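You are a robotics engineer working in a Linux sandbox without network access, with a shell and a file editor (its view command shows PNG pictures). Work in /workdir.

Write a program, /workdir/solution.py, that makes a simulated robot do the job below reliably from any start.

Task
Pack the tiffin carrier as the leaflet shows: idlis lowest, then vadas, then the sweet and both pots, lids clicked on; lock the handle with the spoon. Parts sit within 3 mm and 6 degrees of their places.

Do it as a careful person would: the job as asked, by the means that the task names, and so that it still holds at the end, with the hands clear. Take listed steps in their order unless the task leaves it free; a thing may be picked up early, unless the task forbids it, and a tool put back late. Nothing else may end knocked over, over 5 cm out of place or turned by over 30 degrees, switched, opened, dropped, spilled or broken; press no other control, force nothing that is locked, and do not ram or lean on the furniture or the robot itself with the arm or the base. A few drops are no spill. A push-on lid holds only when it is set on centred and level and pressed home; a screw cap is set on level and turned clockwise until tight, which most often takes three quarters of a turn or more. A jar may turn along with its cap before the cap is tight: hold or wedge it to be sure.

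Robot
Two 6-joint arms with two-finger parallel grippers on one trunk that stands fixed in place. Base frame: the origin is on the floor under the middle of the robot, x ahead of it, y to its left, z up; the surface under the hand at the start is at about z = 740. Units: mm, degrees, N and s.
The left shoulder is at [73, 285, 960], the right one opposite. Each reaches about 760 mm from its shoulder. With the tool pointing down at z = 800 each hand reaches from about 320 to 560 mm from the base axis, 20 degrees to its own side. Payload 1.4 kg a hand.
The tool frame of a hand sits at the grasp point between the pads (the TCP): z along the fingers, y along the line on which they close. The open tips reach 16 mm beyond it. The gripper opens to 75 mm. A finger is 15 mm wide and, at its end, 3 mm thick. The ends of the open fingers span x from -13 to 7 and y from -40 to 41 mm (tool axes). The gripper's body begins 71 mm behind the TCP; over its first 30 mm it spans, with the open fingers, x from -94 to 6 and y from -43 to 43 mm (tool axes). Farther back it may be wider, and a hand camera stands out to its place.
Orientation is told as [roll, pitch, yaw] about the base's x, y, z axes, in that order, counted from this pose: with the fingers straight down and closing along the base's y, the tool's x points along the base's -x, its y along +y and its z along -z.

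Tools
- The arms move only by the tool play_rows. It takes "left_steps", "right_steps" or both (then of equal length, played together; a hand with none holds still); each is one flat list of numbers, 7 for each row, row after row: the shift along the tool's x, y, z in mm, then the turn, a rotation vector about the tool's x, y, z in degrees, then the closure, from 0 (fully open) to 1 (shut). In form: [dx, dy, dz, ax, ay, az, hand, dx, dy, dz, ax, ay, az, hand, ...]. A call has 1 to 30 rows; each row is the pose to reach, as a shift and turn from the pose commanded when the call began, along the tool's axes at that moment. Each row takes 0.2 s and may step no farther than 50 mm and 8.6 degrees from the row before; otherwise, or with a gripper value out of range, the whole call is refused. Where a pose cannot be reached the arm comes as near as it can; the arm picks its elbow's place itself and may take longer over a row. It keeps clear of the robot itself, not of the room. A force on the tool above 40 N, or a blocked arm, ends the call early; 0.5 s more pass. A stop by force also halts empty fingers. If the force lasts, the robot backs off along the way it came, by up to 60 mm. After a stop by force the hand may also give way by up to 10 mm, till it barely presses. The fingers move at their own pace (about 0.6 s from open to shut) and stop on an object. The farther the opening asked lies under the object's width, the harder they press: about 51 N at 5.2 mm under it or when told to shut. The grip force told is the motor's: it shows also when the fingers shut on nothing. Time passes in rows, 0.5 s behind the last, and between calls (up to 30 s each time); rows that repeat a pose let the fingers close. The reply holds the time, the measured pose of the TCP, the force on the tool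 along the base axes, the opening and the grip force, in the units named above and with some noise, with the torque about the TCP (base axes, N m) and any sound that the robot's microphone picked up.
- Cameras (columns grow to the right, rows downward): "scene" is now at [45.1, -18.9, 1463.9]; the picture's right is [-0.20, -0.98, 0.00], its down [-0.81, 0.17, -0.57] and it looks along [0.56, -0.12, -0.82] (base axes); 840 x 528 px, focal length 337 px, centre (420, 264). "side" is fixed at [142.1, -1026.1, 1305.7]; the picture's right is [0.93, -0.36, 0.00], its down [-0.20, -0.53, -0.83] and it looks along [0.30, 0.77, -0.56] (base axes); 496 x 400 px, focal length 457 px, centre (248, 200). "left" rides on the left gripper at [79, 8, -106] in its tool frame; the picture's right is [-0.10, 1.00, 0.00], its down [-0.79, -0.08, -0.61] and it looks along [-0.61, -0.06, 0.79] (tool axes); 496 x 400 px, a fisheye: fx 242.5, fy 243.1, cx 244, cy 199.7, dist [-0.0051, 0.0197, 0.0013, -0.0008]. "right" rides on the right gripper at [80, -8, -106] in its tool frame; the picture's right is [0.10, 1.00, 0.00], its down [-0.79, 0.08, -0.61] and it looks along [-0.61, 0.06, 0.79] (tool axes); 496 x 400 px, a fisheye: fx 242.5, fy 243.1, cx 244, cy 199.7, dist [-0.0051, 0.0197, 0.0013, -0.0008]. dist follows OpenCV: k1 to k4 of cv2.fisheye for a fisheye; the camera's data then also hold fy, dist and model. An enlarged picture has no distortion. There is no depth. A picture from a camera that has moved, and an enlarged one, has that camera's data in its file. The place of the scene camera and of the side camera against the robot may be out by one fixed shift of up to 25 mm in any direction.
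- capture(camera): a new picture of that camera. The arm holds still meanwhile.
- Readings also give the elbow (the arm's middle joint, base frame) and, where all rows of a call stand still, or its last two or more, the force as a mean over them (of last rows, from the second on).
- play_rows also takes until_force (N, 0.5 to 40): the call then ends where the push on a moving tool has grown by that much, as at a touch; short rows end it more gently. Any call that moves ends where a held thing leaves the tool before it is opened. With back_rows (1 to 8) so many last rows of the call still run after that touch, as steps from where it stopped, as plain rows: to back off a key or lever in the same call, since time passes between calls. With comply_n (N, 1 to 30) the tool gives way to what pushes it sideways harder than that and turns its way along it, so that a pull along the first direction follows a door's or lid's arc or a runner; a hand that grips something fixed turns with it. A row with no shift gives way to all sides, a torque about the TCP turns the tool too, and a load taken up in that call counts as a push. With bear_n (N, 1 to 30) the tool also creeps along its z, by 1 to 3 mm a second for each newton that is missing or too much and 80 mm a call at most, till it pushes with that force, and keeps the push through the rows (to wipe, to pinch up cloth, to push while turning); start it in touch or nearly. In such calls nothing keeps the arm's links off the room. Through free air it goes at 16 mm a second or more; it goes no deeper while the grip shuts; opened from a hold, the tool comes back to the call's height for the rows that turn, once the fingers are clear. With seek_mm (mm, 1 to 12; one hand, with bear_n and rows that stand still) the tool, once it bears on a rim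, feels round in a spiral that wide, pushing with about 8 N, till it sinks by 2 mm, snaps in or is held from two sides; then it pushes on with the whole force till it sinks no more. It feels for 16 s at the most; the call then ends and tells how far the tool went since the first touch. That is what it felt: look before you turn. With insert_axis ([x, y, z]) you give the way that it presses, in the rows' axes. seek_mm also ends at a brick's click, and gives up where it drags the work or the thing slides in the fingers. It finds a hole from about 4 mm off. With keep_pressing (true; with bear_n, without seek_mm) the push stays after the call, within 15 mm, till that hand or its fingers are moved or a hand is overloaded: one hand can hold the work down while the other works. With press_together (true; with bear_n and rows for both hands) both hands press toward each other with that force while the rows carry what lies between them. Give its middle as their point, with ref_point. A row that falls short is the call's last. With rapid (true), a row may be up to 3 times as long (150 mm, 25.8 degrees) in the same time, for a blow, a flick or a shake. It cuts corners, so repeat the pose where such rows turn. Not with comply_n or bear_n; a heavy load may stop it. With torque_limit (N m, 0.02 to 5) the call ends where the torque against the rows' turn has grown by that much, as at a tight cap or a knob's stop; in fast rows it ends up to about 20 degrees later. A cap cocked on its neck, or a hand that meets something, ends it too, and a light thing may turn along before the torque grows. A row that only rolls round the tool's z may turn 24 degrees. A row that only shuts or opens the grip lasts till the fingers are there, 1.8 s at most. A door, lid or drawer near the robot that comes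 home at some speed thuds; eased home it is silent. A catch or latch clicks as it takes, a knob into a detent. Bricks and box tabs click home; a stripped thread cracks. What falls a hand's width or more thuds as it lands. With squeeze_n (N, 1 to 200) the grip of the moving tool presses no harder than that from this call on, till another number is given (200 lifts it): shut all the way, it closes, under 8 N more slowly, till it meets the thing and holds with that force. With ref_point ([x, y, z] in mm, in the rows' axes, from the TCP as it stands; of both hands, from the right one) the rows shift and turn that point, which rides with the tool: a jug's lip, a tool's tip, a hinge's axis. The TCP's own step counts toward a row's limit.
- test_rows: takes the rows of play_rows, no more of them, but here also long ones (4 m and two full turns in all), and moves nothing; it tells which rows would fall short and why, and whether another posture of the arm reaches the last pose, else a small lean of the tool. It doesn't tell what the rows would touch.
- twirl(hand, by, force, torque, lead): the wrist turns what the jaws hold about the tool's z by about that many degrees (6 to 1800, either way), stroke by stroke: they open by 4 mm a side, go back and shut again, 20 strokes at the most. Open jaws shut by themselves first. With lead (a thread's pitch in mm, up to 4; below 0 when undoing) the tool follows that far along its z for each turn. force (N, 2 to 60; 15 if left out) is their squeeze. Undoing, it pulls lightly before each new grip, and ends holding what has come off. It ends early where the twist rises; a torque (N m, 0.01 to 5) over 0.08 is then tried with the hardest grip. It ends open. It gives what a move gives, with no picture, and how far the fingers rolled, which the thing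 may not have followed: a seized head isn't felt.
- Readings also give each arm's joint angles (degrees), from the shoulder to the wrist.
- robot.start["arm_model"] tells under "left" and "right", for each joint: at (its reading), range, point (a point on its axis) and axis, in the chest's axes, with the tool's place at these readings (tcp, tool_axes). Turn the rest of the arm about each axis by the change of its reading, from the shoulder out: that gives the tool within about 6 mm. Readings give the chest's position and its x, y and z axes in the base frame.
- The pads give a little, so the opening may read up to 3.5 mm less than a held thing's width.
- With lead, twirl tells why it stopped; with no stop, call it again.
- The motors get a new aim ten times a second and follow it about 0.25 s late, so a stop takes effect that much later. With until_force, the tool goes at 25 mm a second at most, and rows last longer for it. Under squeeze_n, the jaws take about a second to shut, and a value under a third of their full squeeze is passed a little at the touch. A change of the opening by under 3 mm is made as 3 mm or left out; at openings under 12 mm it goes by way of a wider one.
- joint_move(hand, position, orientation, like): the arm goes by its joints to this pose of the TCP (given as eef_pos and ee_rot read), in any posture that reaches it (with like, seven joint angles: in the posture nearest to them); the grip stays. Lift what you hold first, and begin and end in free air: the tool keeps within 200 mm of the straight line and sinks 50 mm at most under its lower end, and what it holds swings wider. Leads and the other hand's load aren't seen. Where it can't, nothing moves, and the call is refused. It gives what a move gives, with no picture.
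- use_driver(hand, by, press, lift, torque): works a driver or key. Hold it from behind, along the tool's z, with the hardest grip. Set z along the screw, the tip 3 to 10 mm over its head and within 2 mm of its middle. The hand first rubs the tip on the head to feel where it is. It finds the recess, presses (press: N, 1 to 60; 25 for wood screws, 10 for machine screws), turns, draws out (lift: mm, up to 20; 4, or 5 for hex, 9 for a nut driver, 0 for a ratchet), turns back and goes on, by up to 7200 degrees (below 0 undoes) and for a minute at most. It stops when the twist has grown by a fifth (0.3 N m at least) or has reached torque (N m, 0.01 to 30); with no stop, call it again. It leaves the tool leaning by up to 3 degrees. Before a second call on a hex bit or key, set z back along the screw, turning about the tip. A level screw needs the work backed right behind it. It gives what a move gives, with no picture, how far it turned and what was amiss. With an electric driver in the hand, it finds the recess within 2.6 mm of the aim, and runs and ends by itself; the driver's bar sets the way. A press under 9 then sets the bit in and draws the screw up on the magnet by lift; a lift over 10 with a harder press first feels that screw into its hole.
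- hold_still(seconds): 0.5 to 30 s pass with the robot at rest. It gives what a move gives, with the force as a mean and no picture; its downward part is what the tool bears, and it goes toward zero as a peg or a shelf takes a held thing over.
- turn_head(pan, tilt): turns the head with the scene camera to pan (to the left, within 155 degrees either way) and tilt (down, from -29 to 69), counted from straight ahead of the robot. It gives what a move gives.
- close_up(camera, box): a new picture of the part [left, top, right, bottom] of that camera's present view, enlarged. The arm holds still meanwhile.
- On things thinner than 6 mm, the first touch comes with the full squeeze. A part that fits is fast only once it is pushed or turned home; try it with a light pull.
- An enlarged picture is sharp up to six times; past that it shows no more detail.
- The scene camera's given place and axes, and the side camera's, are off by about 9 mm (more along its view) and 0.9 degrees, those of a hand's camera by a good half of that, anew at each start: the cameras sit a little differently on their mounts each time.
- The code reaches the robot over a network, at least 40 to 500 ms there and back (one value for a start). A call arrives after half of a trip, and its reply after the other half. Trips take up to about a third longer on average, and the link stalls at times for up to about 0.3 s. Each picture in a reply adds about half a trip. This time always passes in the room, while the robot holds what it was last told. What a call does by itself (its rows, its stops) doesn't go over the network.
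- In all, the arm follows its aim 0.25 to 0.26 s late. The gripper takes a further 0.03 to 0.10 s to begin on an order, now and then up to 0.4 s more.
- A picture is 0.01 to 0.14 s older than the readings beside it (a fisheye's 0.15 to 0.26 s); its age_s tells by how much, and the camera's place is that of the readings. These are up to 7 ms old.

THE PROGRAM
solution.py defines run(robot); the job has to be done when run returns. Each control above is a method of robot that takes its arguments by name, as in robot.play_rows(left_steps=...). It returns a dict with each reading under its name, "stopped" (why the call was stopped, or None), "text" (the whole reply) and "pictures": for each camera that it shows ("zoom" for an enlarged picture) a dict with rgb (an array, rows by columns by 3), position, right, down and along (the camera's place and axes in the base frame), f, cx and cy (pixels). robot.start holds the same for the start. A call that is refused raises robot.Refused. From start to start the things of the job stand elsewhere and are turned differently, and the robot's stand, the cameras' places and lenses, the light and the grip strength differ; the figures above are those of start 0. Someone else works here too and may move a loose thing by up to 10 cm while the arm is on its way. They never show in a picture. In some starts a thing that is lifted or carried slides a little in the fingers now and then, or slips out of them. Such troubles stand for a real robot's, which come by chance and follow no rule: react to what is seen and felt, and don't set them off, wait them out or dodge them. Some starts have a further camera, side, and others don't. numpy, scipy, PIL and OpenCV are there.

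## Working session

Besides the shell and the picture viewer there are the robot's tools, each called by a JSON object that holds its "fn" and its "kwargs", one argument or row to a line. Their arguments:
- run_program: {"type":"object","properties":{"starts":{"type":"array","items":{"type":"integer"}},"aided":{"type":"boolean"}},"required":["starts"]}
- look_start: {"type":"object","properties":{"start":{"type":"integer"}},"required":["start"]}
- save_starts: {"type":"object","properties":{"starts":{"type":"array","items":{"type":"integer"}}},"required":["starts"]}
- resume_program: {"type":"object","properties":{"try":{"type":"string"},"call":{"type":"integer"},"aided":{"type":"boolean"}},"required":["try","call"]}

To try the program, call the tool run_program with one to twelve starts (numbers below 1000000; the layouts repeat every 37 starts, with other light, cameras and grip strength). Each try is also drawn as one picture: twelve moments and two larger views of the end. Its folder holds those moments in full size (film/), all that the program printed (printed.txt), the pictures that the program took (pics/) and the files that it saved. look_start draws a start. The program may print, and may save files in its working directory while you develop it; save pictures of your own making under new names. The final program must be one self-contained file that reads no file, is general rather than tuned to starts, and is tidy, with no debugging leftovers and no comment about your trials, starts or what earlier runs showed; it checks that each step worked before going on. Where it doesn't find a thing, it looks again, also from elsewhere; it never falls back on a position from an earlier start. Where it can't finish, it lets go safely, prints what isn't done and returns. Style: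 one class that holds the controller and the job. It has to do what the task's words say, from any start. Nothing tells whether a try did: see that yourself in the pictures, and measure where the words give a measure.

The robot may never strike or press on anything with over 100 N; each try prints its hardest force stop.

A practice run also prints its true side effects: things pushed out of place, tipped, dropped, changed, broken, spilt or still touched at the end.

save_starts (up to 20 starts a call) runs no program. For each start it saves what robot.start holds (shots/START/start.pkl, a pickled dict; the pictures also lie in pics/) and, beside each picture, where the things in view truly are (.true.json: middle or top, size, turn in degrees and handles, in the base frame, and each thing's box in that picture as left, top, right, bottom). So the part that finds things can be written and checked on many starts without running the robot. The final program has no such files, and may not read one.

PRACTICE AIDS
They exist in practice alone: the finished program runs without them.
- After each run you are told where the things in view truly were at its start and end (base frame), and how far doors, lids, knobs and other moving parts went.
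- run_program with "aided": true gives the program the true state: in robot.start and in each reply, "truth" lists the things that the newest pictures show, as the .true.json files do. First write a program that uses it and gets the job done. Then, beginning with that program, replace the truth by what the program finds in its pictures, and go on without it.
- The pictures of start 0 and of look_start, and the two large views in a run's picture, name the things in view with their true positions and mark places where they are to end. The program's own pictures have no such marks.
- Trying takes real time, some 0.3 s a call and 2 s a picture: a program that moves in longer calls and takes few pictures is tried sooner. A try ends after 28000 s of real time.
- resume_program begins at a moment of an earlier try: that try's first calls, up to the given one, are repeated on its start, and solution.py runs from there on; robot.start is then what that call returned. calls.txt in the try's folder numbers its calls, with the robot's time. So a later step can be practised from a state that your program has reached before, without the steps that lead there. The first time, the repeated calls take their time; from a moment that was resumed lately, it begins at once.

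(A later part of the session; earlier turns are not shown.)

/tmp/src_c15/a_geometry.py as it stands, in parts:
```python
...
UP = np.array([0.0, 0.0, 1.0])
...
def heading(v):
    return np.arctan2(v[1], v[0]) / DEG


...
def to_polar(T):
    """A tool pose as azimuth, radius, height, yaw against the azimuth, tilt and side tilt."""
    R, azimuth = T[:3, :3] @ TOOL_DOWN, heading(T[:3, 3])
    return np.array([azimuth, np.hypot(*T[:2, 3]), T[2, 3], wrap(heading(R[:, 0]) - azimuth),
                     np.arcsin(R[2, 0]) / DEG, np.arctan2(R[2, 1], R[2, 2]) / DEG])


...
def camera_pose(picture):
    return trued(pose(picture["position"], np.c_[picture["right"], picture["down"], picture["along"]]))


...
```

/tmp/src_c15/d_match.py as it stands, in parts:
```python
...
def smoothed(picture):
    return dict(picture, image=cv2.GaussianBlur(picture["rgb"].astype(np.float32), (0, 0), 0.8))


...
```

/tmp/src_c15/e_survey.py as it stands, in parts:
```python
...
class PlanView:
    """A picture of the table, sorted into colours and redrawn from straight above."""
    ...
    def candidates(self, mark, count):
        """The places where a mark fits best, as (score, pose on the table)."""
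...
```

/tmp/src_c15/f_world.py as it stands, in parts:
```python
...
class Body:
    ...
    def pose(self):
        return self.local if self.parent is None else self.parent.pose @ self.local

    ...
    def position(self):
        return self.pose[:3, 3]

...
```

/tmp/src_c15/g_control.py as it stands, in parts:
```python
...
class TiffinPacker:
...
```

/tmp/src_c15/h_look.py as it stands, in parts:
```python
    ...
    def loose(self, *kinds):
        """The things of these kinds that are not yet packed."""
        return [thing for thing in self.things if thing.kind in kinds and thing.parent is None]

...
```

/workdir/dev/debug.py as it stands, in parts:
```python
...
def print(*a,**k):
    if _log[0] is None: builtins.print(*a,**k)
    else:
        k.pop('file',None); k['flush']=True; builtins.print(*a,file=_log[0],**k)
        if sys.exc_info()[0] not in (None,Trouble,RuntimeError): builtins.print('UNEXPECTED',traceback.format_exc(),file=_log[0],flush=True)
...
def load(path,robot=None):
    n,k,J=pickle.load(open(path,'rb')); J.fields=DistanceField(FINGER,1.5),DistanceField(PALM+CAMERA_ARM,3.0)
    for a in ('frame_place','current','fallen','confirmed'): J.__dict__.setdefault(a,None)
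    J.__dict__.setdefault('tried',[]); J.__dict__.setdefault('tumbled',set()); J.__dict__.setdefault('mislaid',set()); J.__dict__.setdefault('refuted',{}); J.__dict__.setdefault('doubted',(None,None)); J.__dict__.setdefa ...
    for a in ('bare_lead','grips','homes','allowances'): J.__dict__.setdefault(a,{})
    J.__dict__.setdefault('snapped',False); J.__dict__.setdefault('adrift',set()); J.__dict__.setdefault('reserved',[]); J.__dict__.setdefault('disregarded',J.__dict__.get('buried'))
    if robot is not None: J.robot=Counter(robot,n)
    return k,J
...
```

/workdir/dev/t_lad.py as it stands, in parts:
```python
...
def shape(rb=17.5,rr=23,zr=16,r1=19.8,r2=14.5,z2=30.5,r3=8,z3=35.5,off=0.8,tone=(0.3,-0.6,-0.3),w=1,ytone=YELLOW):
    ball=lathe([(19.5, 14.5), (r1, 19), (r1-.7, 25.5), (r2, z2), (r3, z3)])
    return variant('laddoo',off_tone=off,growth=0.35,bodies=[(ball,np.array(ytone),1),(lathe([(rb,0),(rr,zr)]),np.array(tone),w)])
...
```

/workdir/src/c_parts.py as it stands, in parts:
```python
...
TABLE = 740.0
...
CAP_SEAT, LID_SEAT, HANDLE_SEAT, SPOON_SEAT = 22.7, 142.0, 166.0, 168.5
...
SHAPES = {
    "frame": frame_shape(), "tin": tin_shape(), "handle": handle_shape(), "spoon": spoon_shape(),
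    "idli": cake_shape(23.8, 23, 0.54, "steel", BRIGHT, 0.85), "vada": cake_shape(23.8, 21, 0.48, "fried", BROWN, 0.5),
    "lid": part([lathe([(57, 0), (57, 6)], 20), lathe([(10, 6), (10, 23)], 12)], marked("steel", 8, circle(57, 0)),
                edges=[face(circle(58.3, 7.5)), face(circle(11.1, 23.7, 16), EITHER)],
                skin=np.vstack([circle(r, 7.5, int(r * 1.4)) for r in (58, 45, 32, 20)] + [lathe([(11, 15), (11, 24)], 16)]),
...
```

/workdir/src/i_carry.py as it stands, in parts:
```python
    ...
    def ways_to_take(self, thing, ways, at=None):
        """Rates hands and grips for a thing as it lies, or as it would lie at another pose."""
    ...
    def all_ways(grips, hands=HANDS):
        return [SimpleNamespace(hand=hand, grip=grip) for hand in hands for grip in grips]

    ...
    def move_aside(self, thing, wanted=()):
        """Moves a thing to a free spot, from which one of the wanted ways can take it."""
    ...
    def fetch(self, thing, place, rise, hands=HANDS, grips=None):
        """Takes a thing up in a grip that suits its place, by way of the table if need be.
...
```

{"fn": "run_program", "kwargs": {
  "starts": [24,25,26,27]
}}

```text
start 24: the program ran to its end; ended at 1791 s after 907 calls; force stops 0; side effects: none; picture: runs/045_start24/film.png
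truly, at the start (base frame, mm): tiffin frame middle [550.0, -186.0, 833.0], turned 25.0 degrees; tiffin tin middle [632.0, 48.0, 766.0], turned 84.0 degrees; tiffin tin middle [588.0, -405.0, 766.0], turned 23.0 degrees; tiffin tin middle [584.0, 225.0, 766.0], turned 42.0 degrees; idli middle [409.0, 199.0, 755.0], turned -90.0 degrees; vada middle [331.0, 198.0, 754.0], turned -90.0 degrees; idli middle [409.0, 121.0, 755.0], turned -90.0 degrees; vada middle [331.0, 120.0, 754.0], turned -90.0 degrees; idli middle [409.0, 43.0, 755.0], turned -90.0 degrees; vada middle [331.0, 42.0, 754.0], turned -90.0 degrees; chutney pot middle [288.0, -158.0, 755.0], turned -98.0 degrees; chutney pot middle [440.0, -368.0, 755.0], turned -160.0 degrees; laddoo sweet middle [319.0, -65.0, 758.0], turned -53.0 degrees; tiffin lid middle [527.0, -591.0, 752.0], turned -130.0 degrees; carrying handle middle [390.0, -518.0, 765.0], turned -69.0 degrees; tiffin spoon middle [274.0, -502.0, 754.0], turned -100.0 degrees
truly, at the end (base frame, mm): tiffin frame middle [384.0, -102.0, 833.0], turned 64.0 degrees; tiffin tin middle [385.0, -101.0, 770.0], turned 64.0 degrees; tiffin tin middle [384.0, -102.0, 816.0], turned 64.0 degrees; tiffin tin middle [385.0, -101.0, 862.0], turned 64.0 degrees; idli middle [411.0, -114.0, 761.0], turned -78.0 degrees; vada middle [410.0, -116.0, 806.0], turned -65.0 degrees; idli middle [362.0, -116.0, 761.0], turned -86.0 degrees; vada middle [359.0, -118.0, 806.0], turned -87.0 degrees; idli middle [383.0, -71.0, 761.0], turned 13.0 degrees; vada middle [381.0, -70.0, 806.0], turned -70.0 degrees; chutney pot middle [385.0, -70.0, 857.0], turned 152.0 degrees; chutney pot middle [361.0, -117.0, 857.0], turned -115.0 degrees; laddoo sweet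 middle [410.0, -115.0, 860.0], turned -86.0 degrees; tiffin lid middle [527.0, -591.0, 752.0], turned -130.0 degrees; carrying handle middle [390.0, -518.0, 765.0], turned -69.0 degrees; tiffin spoon middle [274.0, -502.0, 754.0], turned -100.0 degrees
the second vada: the vada slipped out of the fingers
the first pot: the pot slipped out of the fingers
the first pot's lid: the laddoo is out of reach
the first pot's lid: the laddoo is out of reach
the first pot's lid: the laddoo is out of reach
the first pot's lid: the laddoo is out of reach
the first pot's lid: the laddoo is out of reach
the first pot's lid: the laddoo is out of reach
the first pot's lid: the laddoo is out of reach
Not done: the first pot's lid, the second pot's lid, the carrier's lid, the handle, threading the spoon, pushing the spoon home, clearing the hands

start 25: the program ran to its end; ended at 2205 s after 986 calls; force stops 0; side effects: none; picture: runs/045_start25/film.png
truly, at the start (base frame, mm): tiffin frame middle [574.0, -88.0, 833.0], turned -94.0 degrees; tiffin tin middle [666.0, 89.0, 766.0], turned -104.0 degrees; tiffin tin middle [610.0, -304.0, 766.0], turned -171.0 degrees; tiffin tin middle [642.0, 294.0, 766.0], turned 104.0 degrees; idli middle [460.0, 341.0, 755.0], turned -84.0 degrees; vada middle [382.0, 333.0, 754.0], turned -84.0 degrees; idli middle [468.0, 263.0, 755.0], turned -84.0 degrees; vada middle [390.0, 256.0, 754.0], turned -84.0 degrees; idli middle [475.0, 185.0, 755.0], turned -84.0 degrees; vada middle [398.0, 178.0, 754.0], turned -84.0 degrees; chutney pot middle [293.0, -426.0, 755.0], turned 128.0 degrees; chutney pot middle [442.0, 72.0, 755.0], turned 127.0 degrees; laddoo sweet middle [422.0, -210.0, 758.0], turned 7.0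 degrees; tiffin lid middle [514.0, -518.0, 752.0], turned -55.0 degrees; carrying handle middle [442.0, -317.0, 765.0], turned 128.0 degrees; tiffin spoon middle [355.0, -454.0, 754.0], turned -90.0 degrees
truly, at the end (base frame, mm): tiffin frame middle [431.0, -91.0, 833.0], turned -125.0 degrees; tiffin tin middle [431.0, -91.0, 816.0], turned -125.0 degrees; tiffin tin middle [432.0, -90.0, 770.0], turned -125.0 degrees; tiffin tin middle [431.0, -91.0, 862.0], turned 55.0 degrees; idli middle [456.0, -107.0, 761.0], turned -131.0 degrees; vada middle [455.0, -107.0, 806.0], turned -129.0 degrees; idli middle [404.0, -101.0, 761.0], turned -134.0 degrees; vada middle [405.0, -104.0, 806.0], turned -128.0 degrees; idli middle [433.0, -59.0, 761.0], turned -63.0 degrees; vada middle [434.0, -60.0, 806.0], turned -160.0 degrees; chutney pot middle [406.0, -102.0, 857.0], turned -159.0 degrees; chutney pot middle [435.0, -60.0, 857.0], turned 168.0 degrees; laddoo sweet middle [455.0, -108.0, 860.0], turned -107.0 degrees; tiffin lid middle [431.0, -91.0, 894.0], turned 11.0 degrees; carrying handle middle [432.0, -91.0, 931.0], turned -124.0 degrees; tiffin spoon middle [420.0, -106.0, 912.0], turned -124.0 degrees
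The tiffin carrier is packed and locked.

start 26: the program ran to its end; ended at 2127 s after 812 calls; force stops 0; side effects: none; picture: runs/045_start26/film.png
truly, at the start (base frame, mm): tiffin frame middle [639.0, -51.0, 833.0], turned 0.0 degrees; tiffin tin middle [668.0, 131.0, 766.0], turned -179.0 degrees; tiffin tin middle [492.0, -203.0, 766.0], turned 86.0 degrees; tiffin tin middle [654.0, 367.0, 766.0], turned 134.0 degrees; idli middle [477.0, 352.0, 755.0], turned -86.0 degrees; vada middle [399.0, 346.0, 754.0], turned -86.0 degrees; idli middle [482.0, 274.0, 755.0], turned -86.0 degrees; vada middle [404.0, 268.0, 754.0], turned -86.0 degrees; idli middle [488.0, 196.0, 755.0], turned -86.0 degrees; vada middle [410.0, 190.0, 754.0], turned -86.0 degrees; chutney pot middle [344.0, -510.0, 755.0], turned 49.0 degrees; chutney pot middle [405.0, 14.0, 755.0], turned -86.0 degrees; laddoo sweet middle [446.0, 94.0, 758.0], turned 170.0 degrees; tiffin lid middle [776.0, -485.0, 752.0], turned 109.0 degrees; carrying handle middle [517.0, -487.0, 765.0], turned 22.0 degrees; tiffin spoon middle [410.0, -401.0, 754.0], turned -93.0 degrees
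truly, at the end (base frame, mm): tiffin frame middle [362.0, -96.0, 833.0], turned 65.0 degrees; tiffin tin middle [361.0, -96.0, 816.0], turned 65.0 degrees; tiffin tin middle [362.0, -96.0, 770.0], turned 65.0 degrees; tiffin tin middle [362.0, -95.0, 862.0], turned 65.0 degrees; idli middle [389.0, -109.0, 761.0], turned -123.0 degrees; vada middle [387.0, -110.0, 806.0], turned -122.0 degrees; idli middle [338.0, -113.0, 761.0], turned -126.0 degrees; vada middle [337.0, -112.0, 806.0], turned -122.0 degrees; idli middle [361.0, -64.0, 761.0], turned -59.0 degrees; vada middle [360.0, -65.0, 806.0], turned -75.0 degrees; chutney pot middle [337.0, -111.0, 857.0], turned 126.0 degrees; chutney pot middle [360.0, -65.0, 857.0], turned 97.0 degrees; laddoo sweet middle [389.0, -108.0, 860.0], turned 174.0 degrees; tiffin lid middle [776.0, -485.0, 752.0], turned 109.0 degrees; carrying handle middle [517.0, -487.0, 765.0], turned 22.0 degrees; tiffin spoon middle [410.0, -401.0, 754.0], turned -93.0 degrees
the second pot's lid: no free spot for the cap
the second pot's lid: no free spot for the cap
the second pot's lid: no free spot for the cap
the second pot's lid: no free spot for the cap
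the second pot's lid: no free spot for the cap
the second pot's lid: no free spot for the cap
the second pot's lid: no free spot for the cap
Not done: the second pot's lid, the carrier's lid, the handle, threading the spoon, pushing the spoon home, clearing the hands

start 27: the program ran to its end; ended at 2344 s after 930 calls; force stops 0; side effects: none; picture: runs/045_start27/film.png
truly, at the start (base frame, mm): tiffin frame middle [602.0, -60.0, 833.0], turned -98.0 degrees; tiffin tin middle [594.0, 158.0, 766.0], turned -6.0 degrees; tiffin tin middle [525.0, -221.0, 766.0], turned 170.0 degrees; tiffin tin middle [613.0, 357.0, 766.0], turned 137.0 degrees; idli middle [430.0, 382.0, 755.0], turned -88.0 degrees; vada middle [353.0, 379.0, 754.0], turned -88.0 degrees; idli middle [433.0, 304.0, 755.0], turned -88.0 degrees; vada middle [355.0, 302.0, 754.0], turned -88.0 degrees; idli middle [435.0, 226.0, 755.0], turned -88.0 degrees; vada middle [357.0, 224.0, 754.0], turned -88.0 degrees; chutney pot middle [380.0, -67.0, 755.0], turned 77.0 degrees; chutney pot middle [308.0, -68.0, 755.0], turned -143.0 degrees; laddoo sweet middle [485.0, 36.0, 758.0], turned 113.0 degrees; tiffin lid middle [648.0, -397.0, 752.0], turned 8.0 degrees; carrying handle middle [478.0, -407.0, 765.0], turned -84.0 degrees; tiffin spoon middle [368.0, -411.0, 754.0], turned -105.0 degrees
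truly, at the end (base frame, mm): tiffin frame middle [333.0, 49.0, 833.0], turned -111.0 degrees; tiffin tin middle [334.0, 48.0, 770.0], turned -111.0 degrees; tiffin tin middle [332.0, 48.0, 816.0], turned -111.0 degrees; tiffin tin middle [333.0, 49.0, 862.0], turned 68.0 degrees; idli middle [362.0, 38.0, 761.0], turned -120.0 degrees; vada middle [360.0, 38.0, 806.0], turned -147.0 degrees; idli middle [309.0, 31.0, 761.0], turned -123.0 degrees; vada middle [310.0, 30.0, 806.0], turned -121.0 degrees; idli middle [329.0, 79.0, 761.0], turned -58.0 degrees; vada middle [328.0, 79.0, 806.0], turned -74.0 degrees; chutney pot middle [311.0, 31.0, 857.0], turned -90.0 degrees; chutney pot middle [330.0, 79.0, 857.0], turned -104.0 degrees; laddoo sweet middle [361.0, 38.0, 860.0], turned 21.0 degrees; tiffin lid middle [335.0, 49.0, 894.0], turned 67.0 degrees; carrying handle middle [333.0, 49.0, 931.0], turned 69.0 degrees; tiffin spoon middle [326.0, 32.0, 912.0], turned -113.0 degrees
The tiffin carrier is packed and locked.
```

```bash
cd /workdir; for s in 24 26; do echo == $s; ls runs/045_start$s; tail -5 runs/045_start$s/calls.txt | cut -c1-200; ls runs/045_start$s/pics/*.png | wc -l; done; grep -n "turn_head" runs/045_start24/calls.txt | cut -c1-120; grep -n "turn_head" runs/045_start26/calls.txt | cut -c1-120
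```

```text
== 24
calls.txt
film
film.png
pics
printed.txt
solution.py
903 1789.8 s close_up
904 1790.0 s close_up
905 1790.2 s close_up
906 1790.5 s close_up
907 1790.7 s close_up
337
== 26
calls.txt
film
film.png
pics
printed.txt
solution.py
808 2123.8 s close_up
809 2124.5 s close_up
810 2125.2 s close_up
811 2125.8 s close_up
812 2126.6 s close_up
264
4:4 12.7 s turn_head
5:5 14.9 s turn_head
```

View /workdir/runs/045_start24/film.png

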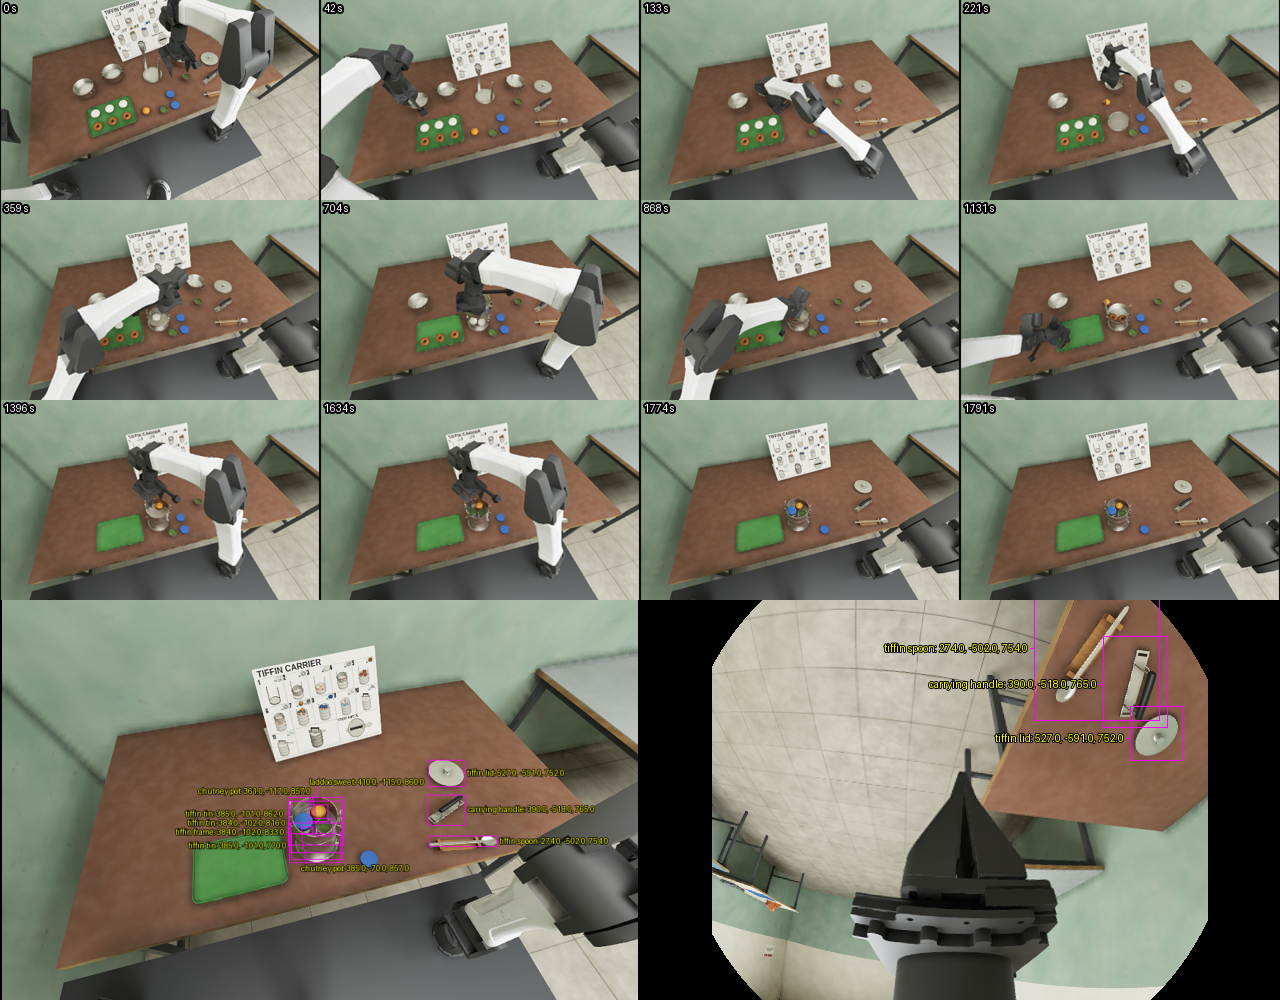

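View /workdir/runs/045_start26/film.png

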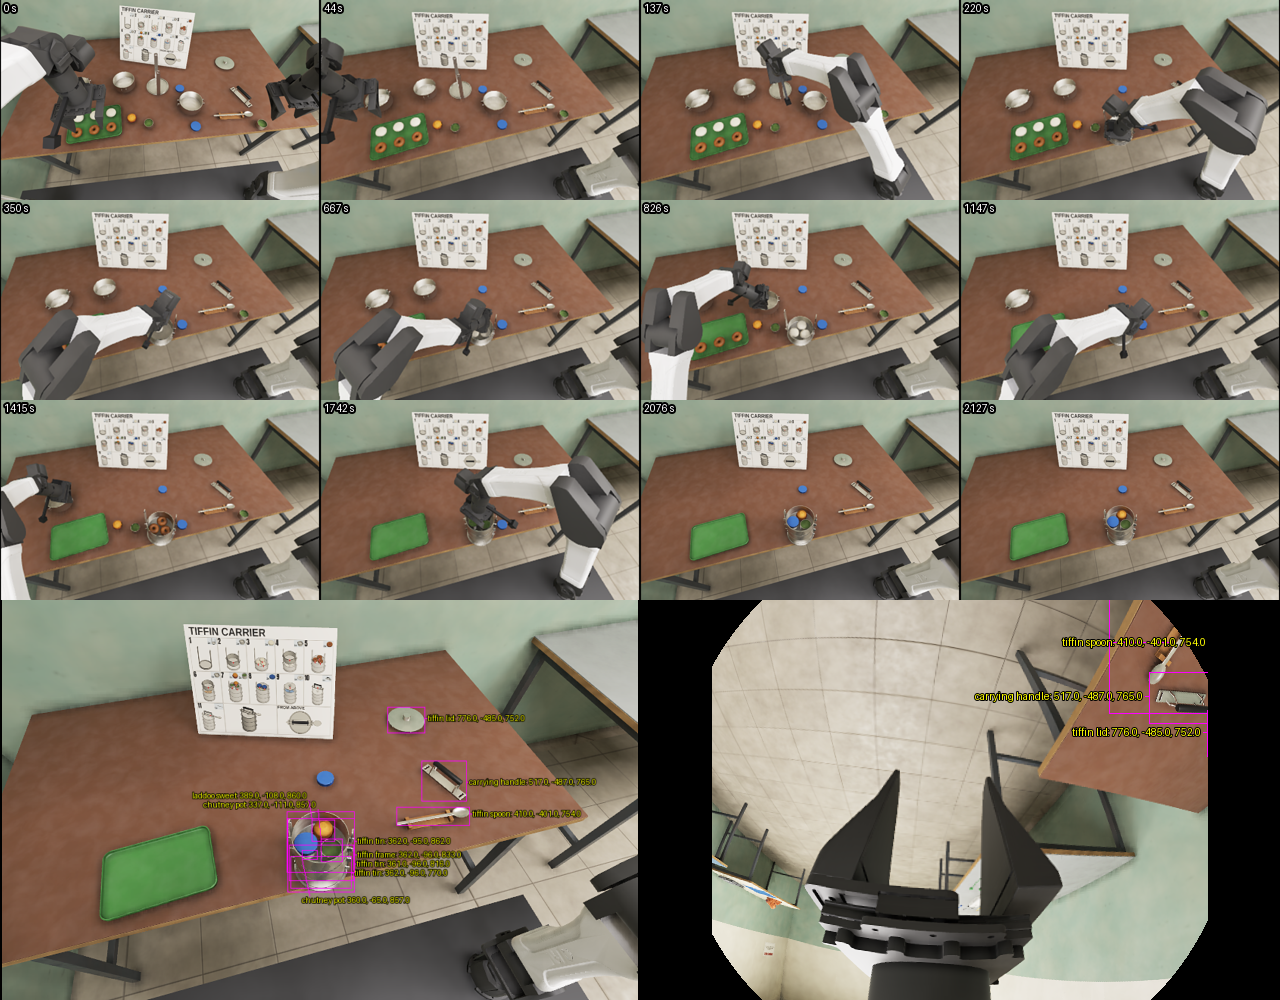

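```bash
cd /workdir; ls runs/*/ck16.pkl | tail -5; ls runs/045_start26/pics/*scene.png | tail -3; cat src/e_survey.py; sed -n '/def well_within_reach/,/^    def /p;/def room_along/,/^    def /p;/def can_reach/,/^    def /p' src/g_control.py
```

```text
runs/036_start77/ck16.pkl
runs/036_start92/ck16.pkl
runs/036_start93/ck16.pkl
runs/039_start44/ck16.pkl
runs/039_start46/ck16.pkl
runs/045_start26/pics/841_scene.png
runs/045_start26/pics/854_scene.png
runs/045_start26/pics/867_scene.png


# ---------------------------------------------------------------- finding things on the table

TABLE_COLOUR = np.array([128.0, 84.0, 64.0])
PALETTE = (("table", (128, 84, 64)), ("table", (84, 58, 44)), ("steel", (205, 208, 195)), ("steel", (140, 142, 126)),
           ("steel", (165, 150, 130)), ("black", (36, 35, 32)), ("black", (58, 58, 54)), ("blue", (52, 106, 190)),
           ("green", (62, 128, 58)), ("chutney", (78, 104, 46)), ("orange", (236, 160, 52)), ("orange", (205, 132, 36)),
           ("fried", (160, 92, 40)), ("fried", (178, 120, 66)))
ALIKE = {"green": ("green", "chutney"), "chutney": ("green", "chutney")}


def hues(rgb):
    """Colours as hue first and brightness second."""
    return np.log(np.asarray(rgb, np.float32) + 6) @ np.float32([[1, 0, 0], [-1, -1, 0.4], [0, 1, 0]])


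class PlanView:
    """A picture of the table, sorted into colours and redrawn from straight above."""
    CELL, LOW, HIGH = 3.0, np.array([150.0, -900.0]), np.array([1050.0, 560.0])

    def __init__(self, lens, camera):
        self.lens, self.camera = lens, camera
        self.cells = np.stack(np.meshgrid(*map(np.arange, self.LOW, self.HIGH, [self.CELL] * 2), indexing="ij"), -1)
        middle = (np.abs(self.cells - [520, -150]) < [180, 420]).all(-1)
        seen = self.redrawn(lens["image"], 0)[middle]
        wood = seen[:, 0] > 1.15 * seen[:, 1]
        table = np.median(seen[wood] if wood.sum() > 500 else seen, axis=0)
        colours = hues(lens["image"] * (TABLE_COLOUR / np.maximum(table, 1)))
        self.nearest = np.linalg.norm(colours[:, :, None] - hues([rgb for _, rgb in PALETTE]), axis=3).argmin(2)
        labels, _ = ndimage.label(ndimage.binary_opening(self.layer("table", 0) > 0.5, iterations=2))
        top = np.argwhere(labels == np.bincount(labels[middle], minlength=2)[1:].argmax() + 1)[:, ::-1]
        self.top = np.zeros(middle.shape, np.uint8)
        if len(top):
            cv2.fillConvexPoly(self.top, cv2.convexHull(top.astype(np.int32)), 1)

    def redrawn(self, image, height):
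        points = np.c_[self.cells.reshape(-1, 2), np.full(self.cells[..., 0].size, TABLE + height)]
        pixels = project(self.lens, moved(inverse(self.camera), points)).reshape(self.cells.shape)
        return cv2.remap(image, (pixels - 0.5).astype(np.float32), None, cv2.INTER_LINEAR)

    def layer(self, colour, height):
        wanted = np.array([name in ALIKE.get(colour, (colour,)) for name, _ in PALETTE], np.float32)
        return self.redrawn(wanted[self.nearest], height)

    def space(self, things, edge=True):
        """A function that tells how far points lie from these things and from the table's edge."""
        free = self.top.copy() if edge else np.ones_like(self.top)
        for thing in things:
            corners = (moved(thing.pose, thing.shape.footprint)[:, :2] - self.LOW)[:, ::-1] / self.CELL
            cv2.fillConvexPoly(free, corners.round().astype(np.int32), 0)
        distance = np.minimum(cv2.distanceTransform(free, cv2.DIST_L2, 5), 300) * self.CELL
        return lambda points: ndimage.map_coordinates(
            distance, ((np.atleast_2d(points)[:, :2] - self.LOW) / self.CELL).T, order=1)

    def stencil(self, mark, yaw):
        """Weights that count a colour inside a mark's patches and against it round them."""
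        half = int(max(np.hypot(*patch[:, :2].T).max() for patch in mark.patches) / self.CELL) + 7
        inside, ignored = np.zeros((2,) + (2 * half + 1,) * 2, np.uint8)
        for canvas, patches in ((inside, mark.patches), (ignored, mark.ignored)):
            for patch in patches:
                corners = (patch @ turn(2, yaw).T)[:, 1::-1] / self.CELL + half
                cv2.fillConvexPoly(canvas, (corners * 16).round().astype(np.int32), 1, shift=4)
        away = cv2.distanceTransform(1 - inside, cv2.DIST_L2, 3) * self.CELL
        ring = (away > 5) & (away < 16) & (ignored == 0)
        return (inside / inside.sum() - ring / ring.sum()).astype(np.float32)

    def candidates(self, mark, count):
        """The places where a mark fits best, as (score, pose on the table)."""
        layer = self.layer(mark.colour, mark.height)
        best, best_yaw = np.zeros_like(layer), np.zeros_like(layer)
        for yaw in mark.yaws:
            scores = cv2.filter2D(layer, -1, self.stencil(mark, yaw), borderType=cv2.BORDER_CONSTANT)
            best, best_yaw = np.maximum(best, scores), np.where(scores > best, yaw, best_yaw)
        best *= cv2.distanceTransform(np.pad(self.top, 1), cv2.DIST_L2, 3)[1:-1, 1:-1] * self.CELL > mark.inland
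        peaks = np.argwhere((best == ndimage.maximum_filter(best, 13)) & (best > 0.25))
        found = []
        for cell in sorted(map(tuple, peaks), key=lambda cell: -best[cell]):
            if len(found) < count and all(np.linalg.norm(self.cells[cell] - T[:2, 3]) > 35 for _, T in found):
                found.append((best[cell], pose(np.r_[self.cells[cell], TABLE], yaw=best_yaw[cell])))
        return found


def best_turn(lens, shape, T):
    """The turn about its own axis with which a shape at T (camera's axes) fits best, and the gain by it."""
    yaws = np.arange(0, shape.period, 3.0)
    scores = [glance(lens, shape, T @ pose(yaw=yaw)) for yaw in yaws]
    return wrap(yaws[np.argmax(scores)], shape.period), max(scores) - scores[0]


def recognise(lens, camera, shape, T):
    """Tries a shape at about this pose in an enlarged picture; returns how well it fits, and its pose."""
    for turned in (0.1, 4.0) if shape.spun else (9.0, 4.0) if shape.mark.guesses[1:] else (4.0,):
        fit = match(lens, shape, inverse(camera) @ T, np.diag(np.square([6, 6, 7, 0.6, 0.6, turned])), ())
        if fit is None:
            return 0.0, T
        T = T @ from_vector(fit.change)
        if turned < 1:
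            T = T @ pose(yaw=best_turn(lens, shape, inverse(camera) @ T)[0])
    return fit.score - 0.01 * (fit.change[2] / 7) ** 2, T
    def can_reach(self, hand, *poses):
        return all(joint_margin(self.joints(hand, T)) > -1.5 for T in poses)

    def well_within_reach(self, hand, T):
    def well_within_reach(self, hand, T):
        return self.can_reach(hand, shifted(T, 15 * unit((T[:3, 3] - SHOULDER[hand]) * [1, 1, 0])))

    def eased(self, hand, T, overrun=0.0):
    def room_along(self, hand, poses, gap, points, own=None, floor=-np.inf):
        room = np.inf
        for T in poses:
            room = min(room, self.clearance(hand, T, gap, points, own, floor))
            if room <= floor:
                break
        return room

    def room_for(self, hand):
```

```bash
cd /workdir; cat > dev/t_26.py <<'EOF'
exec(open('/workdir/dev/debug.py').read())
def lens_of(f):
    j=json.load(open(f+'.json')); j['rgb']=np.array(Image.open(f+'.png').convert('RGB'))
    for k in ('position','right','down','along'): j[k]=np.array(j[k],float)
    return j
k,J=load('/workdir/runs/039_start44/ck16.pkl')
J.note=lambda *a:0
lens=smoothed(lens_of('/workdir/runs/045_start26/pics/867_scene')); J.view=PlanView(lens,camera_pose(lens))
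print([(t.kind,t.parent and t.parent.kind,t.position.round()) for t in J.things])
J.frame.local=pose((362,-96,TABLE),yaw=-115); J.frame_place=J.frame.local.copy()
for kind in ('cap','tray','leaflet'):
    c=J.view.candidates(SHAPES[kind].mark,2); print(kind,[(round(s,2),T[:3,3],heading(T[:,0])) for s,T in c])
    J.loose(kind)[0].local=max(c,key=lambda c:c[1][0,3])[1] if kind=='cap' else c[0][1]
J.loose('lid')[0].local=pose((776,-485,TABLE)); J.loose('handle')[0].local=pose((517,-487,TABLE),yaw=22)
J.loose('spoon')[0].local=pose((410,-401,751),yaw=87); J.loose('rest')[0].local=J.loose('spoon')[0].pose@pose((17,0,-11))
cap=J.loose('cap')[0]; print(cap.position)
pot=[t for t in J.things if t.kind=='pot' and t.parent is J.tins[-1]][0]
def show(ws): return [(w.hand[0],*to_polar(w.grip)[4:].round(),round(getattr(w,'take_room',0),1),round(getattr(w,'put_room',0),1)) for w in ws]
def ma(thing,wanted=()):
    print('wanted',show(wanted))
    ways=sorted(J.ways_to_take(thing,J.all_ways(thing.shape.grips+thing.shape.backhand_grips)),key=lambda w:-w.take_room); print('take',show(ways))
    t0=time.time()
    try: TiffinPacker.move_aside(J,thing,wanted)
    finally: print(time.time()-t0)
def tk(thing,way,*a): print('TAKE',show([way]),way.place[:3,3]); raise SystemExit
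J.move_aside=ma; J.take=tk
if __name__=='__main__': J.fetch(cap,lambda:pot.pose@pose((CAP_SEAT+2)*UP),45)
EOF
python dev/t_26.py 2>&1 | tail -30
```

```text
[('leaflet', None, array([ 724., -188.,  740.])), ('tray', None, array([347.,  70., 740.])), ('idli', 'tin', array([ 371., -112.,  749.])), ('idli', 'tin', array([ 347., -153.,  750.])), ('idli', 'tin', array([ 397., -157.,  750.])), ('lid', None, array([ 556., -577.,  740.])), ('spoon', None, array([ 303., -549.,  750.])), ('vada', 'tin', array([ 344., -155.,  796.])), ('vada', 'tin', array([ 371., -111.,  796.])), ('vada', 'tin', array([ 395., -156.,  796.])), ('cap', None, array([ 424., -423.,  740.])), ('cap', 'tin', array([ 373., -110.,  842.])), ('tin', 'frame', array([ 371., -141.,  836.])), ('pot', 'cap', array([ 373., -110.,  842.])), ('tin', 'frame', array([ 373., -140.,  744.])), ('pot', 'tin', array([ 347., -155.,  842.])), ('tin', 'frame', array([ 371., -141.,  790.])), ('laddoo', 'tin', array([ 395., -156.,  842.])), ('frame', None, array([ 371., -140.,  740.])), ('handle', None, array([ 371., -561.,  740.])), ('rest', None, array([ 317., -507.,  740.]))]
cap [(np.float32(0.98), array([ 597., -189.,  740.]), np.float64(0.0)), (np.float32(0.78), array([414., -87., 740.]), np.float64(0.0))]
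tray [(np.float32(0.97), array([435., 264., 740.]), np.float64(4.999999560214309))]
leaflet [(np.float32(0.9), array([816., -51., 740.]), np.float64(-16.000000242857922)), (np.float32(0.44), array([ 744., -348.,  740.]), np.float64(-8.00000038608561))]
[ 597. -189.  740.]
TAKE [('r', np.float64(0.0), np.float64(0.0), np.float64(5.7), np.float64(5.0))] [ 338.99 -112.64  866.56]
```

```bash
cd /workdir; cat > /tmp/t3.py <<'EOF'
__name__='x'
exec(open('/workdir/dev/t_26.py').read())
for dx in (15,):
    cap.local=pose((597+dx,-189,TABLE))
    try: J.fetch(cap,lambda:pot.pose@pose((CAP_SEAT+2)*UP),45)
    except (SystemExit,Trouble) as e: print(repr(e))
EOF
python /tmp/t3.py 2>&1 | tail -8; sed -n '/def clearance/,/^    def /p;/def joints/,/^    def /p' src/g_control.py; sed -n 780,812p runs/045_start26/calls.txt | tr '\n' ';'
```

```text
cap [(np.float32(0.98), array([ 597., -189.,  740.]), np.float64(0.0)), (np.float32(0.78), array([414., -87., 740.]), np.float64(0.0))]
tray [(np.float32(0.97), array([435., 264., 740.]), np.float64(4.999999560214309))]
leaflet [(np.float32(0.9), array([816., -51., 740.]), np.float64(-16.000000242857922)), (np.float32(0.44), array([ 744., -348.,  740.]), np.float64(-8.00000038608561))]
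[ 597. -189.  740.]
wanted [('l', np.float64(44.0), np.float64(0.0), 0, np.float64(5.1)), ('l', np.float64(44.0), np.float64(0.0), 0, np.float64(5.1)), ('l', np.float64(44.0), np.float64(0.0), 0, np.float64(5.1)), ('l', np.float64(46.0), np.float64(0.0), 0, np.float64(5.1)), ('r', np.float64(10.0), np.float64(0.0), 0, np.float64(5.0)), ('r', np.float64(10.0), np.float64(0.0), 0, np.float64(5.0)), ('r', np.float64(0.0), np.float64(0.0), 0, np.float64(5.0)), ('r', np.float64(0.0), np.float64(0.0), 0, np.float64(5.0)), ('l', np.float64(44.0), np.float64(0.0), 0, np.float64(4.9)), ('l', np.float64(50.0), np.float64(0.0), 0, np.float64(4.7))]
take [('r', np.float64(26.0), np.float64(0.0), np.float64(39.0), 0), ('r', np.float64(32.0), np.float64(0.0), np.float64(34.6), 0), ('r', np.float64(38.0), np.float64(0.0), np.float64(25.4), 0), ('r', np.float64(-34.0), np.float64(0.0), np.float64(18.4), 0), ('r', np.float64(-24.0), np.float64(0.0), np.float64(18.1), 0), ('r', np.float64(-14.0), np.float64(0.0), np.float64(16.5), 0), ('r', np.float64(44.0), np.float64(0.0), np.float64(10.8), 0)]
43.17644476890564
Trouble('no free spot for the cap')
    def joints(self, hand, T):
        """What the joints read when the tool truly is at T."""
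        arm = self.arms[hand]
        return joints_for(inverse(arm.parent.pose) @ T) - arm.offsets

    def can_reach(self, hand, *poses):
    def clearance(self, hand, T, gap, points, own=None, floor=-np.inf, slack=None):
        """The least room round the arm in mm, with nearness to a joint's stop and to the trunk counted in.

        own are points that only the fingers may touch. Stops early once the room is under floor.
        With slack, stops and trunk count only where they are reached, give or take that.
        """
        q = self.joints(hand, T)
        corners = moved(T, gripper_corners(gap))
        heights = corners[:, 2] - TABLE
        if corners[:, 0].min() < BODY[0, 0] + 50:
            # The robot keeps clear of its body by what the joints read.
            corners = moved(arm_chain(q)[0], gripper_corners(gap)) + SHOULDER[hand]
        beside = np.c_[corners[:, 0], np.abs(corners[:, 1]), corners[:, 2]][:, None] - BODY
        leeway = min(3 * (joint_margin(q) - 1), beside.max(2).min() - self.body_margin)
        room = min(leeway if slack is None else 10 * (leeway + slack), 30 * heights[:48].min(), heights[48:].min() - 2)
        if room <= max(floor, 0):
            return room
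        local = moved(inverse(T), points)
        room = min(room, self.fields[0].nearest(np.c_[local[:, 0], np.abs(local[:, 1]) - gap / 2, local[:, 2]]))
        if room <= floor:
            return room
        if own is not None:
            points, local = np.vstack([points, own]), np.vstack([local, moved(inverse(T), own)])
        middles, radii = self.links(hand, q)
        tall = points[points[:, 2] > (middles[:, 2] - radii).min() - 30][::2]
        return min(room, self.fields[1].nearest(local) - 1,
                   (cdist(middles, tall).min(1, initial=self.FREE) - radii).min())

    def room_along(self, hand, poses, gap, points, own=None, floor=-np.inf):
780 2039.8 s close_up;781 2040.7 s close_up;782 2041.5 s close_up;783 2042.1 s close_up;784 2042.8 s close_up;785 2043.5 s close_up;786 2044.2 s close_up;787 2074.7 s close_up;788 2075.3 s close_up;789 2076.2 s capture;790 2077.8 s close_up;791 2078.4 s close_up;792 2079.1 s close_up;793 2080.8 s close_up;794 2081.7 s close_up;795 2082.4 s close_up;796 2083.1 s close_up;797 2083.8 s close_up;798 2084.5 s close_up;799 2085.2 s close_up;800 2115.8 s close_up;801 2116.4 s close_up;802 2117.3 s capture;803 2119.3 s close_up;804 2120.0 s close_up;805 2120.6 s close_up;806 2122.3 s close_up;807 2123.1 s close_up;808 2123.8 s close_up;809 2124.5 s close_up;810 2125.2 s close_up;811 2125.8 s close_up;812 2126.6 s close_up;
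```

```bash
cd /workdir; cat dev/t_plan.py; cat dev/mock.py | head -70; grep -n "wanted" src/i_carry.py; grep -n "class Trouble" -A3 src/*.py
```

```text
exec(open('/workdir/dev/core.py').read())
ims=[]
for s,(P,tr) in survey_data().items():
    t0=time.time(); V=PlanView(smoothed(P[0]),camera_pose(P[0])); o=[]
    for k,sh in SHAPES.items():
        c=V.candidates(sh,sh.mark[1],sh.count+(4 if k in('tin','lid','frame') else 1))
        T=[t for t in tr if KIND.get(t['name'])==k]
        if k in('lid','frame'): continue
        o.append(k+' '+','.join(f"{sc:.2f}"[1:]+('' if not T or min(np.linalg.norm(p[:2,3]-t['centre'][:2]) for t in T)<40 else '!') for sc,p in c))
    print(s,round(time.time()-t0,1),' | '.join(o))
    ims.append(np.array([c for _,c in PALETTE])[V.nearest][120:420,130:720])
grid(ims[:6],cols=3)
# perfect robot, no pictures: tests the planning alone
exec(open('/workdir/dev/core.py').read())
import types
_mod=types.ModuleType('tiffin_dev'); sys.modules['tiffin_dev']=_mod
for _c in (Body,Arm,Estimate,PlanView): _c.__module__='tiffin_dev'; setattr(_mod,_c.__name__,_c)
Body.__getstate__=lambda s:{k:v for k,v in s.__dict__.items() if k!='shape'}
def _bs(s,d): s.__dict__.update(d); s.shape=SHAPES.get(s.kind)
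Body.__setstate__=_bs
class Mock(TiffinPacker):
    def __init__(s,n,verbose):
        class R: start=pickle.load(open(f'/workdir/shots/{n}/start.pkl','rb'))
        super().__init__(R); s.n=n; s.reply=dict(s.reply); s.v=verbose; s.log=[]; s.rows=0
    def play(s,hand,path,**o):
        q=s.joints(hand,path[-1]); s.rows+=len(path)
        m=min(joint_margin(s.joints(hand,T)) for T in path)
        if m<0: s.log.append(f'LIMIT{m:.0f}')
        s.arms[hand].read=q; s.lead[hand]*=0; s.arms[hand].correct(); return True
    def set_gap(s,hand,gap,**o): s.arms[hand].gap=max(gap,s.w if 'squeeze_n' in o else 0); s.w=0
    def look(s,c,things,*a,**k): return things
    def look_at(s,*a,**k): return True
    def calibrate(s,h): pass
    def travel(s,hand,goal,**k):
        try: super().travel(hand,goal,**k)
        except Trouble:
            pickle.dump((hand,goal,{k:v for k,v in s.__dict__.items() if k not in('robot','fields','set_gap')}),open(f'/tmp/trav{s.n}.pkl','wb')); raise
    def shut_on(s,hand,thing): s.arms[hand].gap=thing.shape.width; return True
    def press(s,cap):
        h=super().press(cap); s.snapped=True; cap.local[:2,3]+=[-1.5*np.sign(-cap.local[0,3])*-1-1,2.8]; return h
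    def take(s,thing,way):
        sg=s.set_gap
        def f(hand,gap,**o): s.w=thing.shape.width; sg(hand,gap,**o)
        s.set_gap=f; P=to_polar(way.grip)
        s.log.append(f"{thing.kind}:{way.hand[0]}{P[4]:.0f}/{P[5]:.0f}({way.take_room:.0f},{way.put_room:.0f})")
        r=super().take(thing,way); del s.set_gap; return r
    def pull_nearer(s,t): s.log.append('PULL'); super().pull_nearer(t)
    def seat(s,h,p,d=0,trims=0): return super().seat(h,p,0)
    def put_on_table(s,hand,place): s.log.append(f'>[{place[0,3]:.0f},{place[1,3]:.0f},{heading(place[:,0]):.0f}]'); super().put_on_table(hand,place)
    def note(s,*a):
        if a[0]=='pull': s.log.append(f'<{a[1]},{a[2][0]},{a[3]},off{a[4]:.0f},t{180-a[5]:.0f},r{a[6]:.1f}>')
        if a[0]=='shift': s.log.append(f'shift{a[3]:.1f}')
        if a[0]=='touch': s.log.append(f't{a[1][0]}{a[2]:.1f}<{wrap(a[3][0]-heading(s.frame.pose[:,0])):.0f},{a[3][1]:.0f},{a[3][2]:.0f}>')
    def find_all(s):
        L,top=pickle.load(open(f'/workdir/dev/layout{s.n}.pkl','rb'))
        s.view=PlanView.__new__(PlanView); s.view.top=top
        for k,T in L: s.things.append(s.world.add(Body(trued(T),kind=k),np.ones(6)*.1))
        s.frame=s.loose('frame')[0]
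if __name__=='__main__':
    import traceback
    for n in map(int,sys.argv[1:]):
        J=Mock(n,True); t0=time.time(); J.w=0
        try:
            for nm,st in J.steps(): J.current=None; J.tried=[]; st()
        except Trouble as e: J.log.append('TROUBLE '+str(e)+' @'+'/'.join(f.name for f in traceback.extract_tb(e.__traceback__)[2:]))
        print(n,f'{time.time()-t0:.0f}s rows',J.rows,' '.join(J.log),flush=True)
95:    def way_to_table(self, thing, ways, wanted=(), posture=np.eye(4)):
96:        """One of these ways, with a free spot for the thing from which one of the wanted ways can take it; or None.
103:            if wanted and not any(way.take_room > 8 and self.well_within_reach(way.hand, spot @ way.symmetry @ way.grip)
104:                                  for way in self.ways_to_take(thing, wanted[:4], spot)):
113:    def clear_spot(self, thing, ways, wanted):
117:        way = self.way_to_table(thing, ways, wanted)
120:            despite = self.way_to_table(thing, ways, wanted)
135:    def move_aside(self, thing, wanted=()):
136:        """Moves a thing to a free spot, from which one of the wanted ways can take it."""
144:        way = self.way_to_table(thing, ways, wanted)
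148:            self.clear_spot(thing, ways, wanted)
157:        wanted = [grip(42 * UP, (-2, 5), yaw, 15) for yaw in (0, 180) if thing.kind == "handle"]
158:        way = ways and self.way_to_table(thing, ways, self.all_ways(wanted, ("right",)), thing.shape.righting)
src/g_control.py:5:class Trouble(Exception):
src/g_control.py-6-    """A step did not work."""
src/g_control.py-7-
src/g_control.py-8-
```

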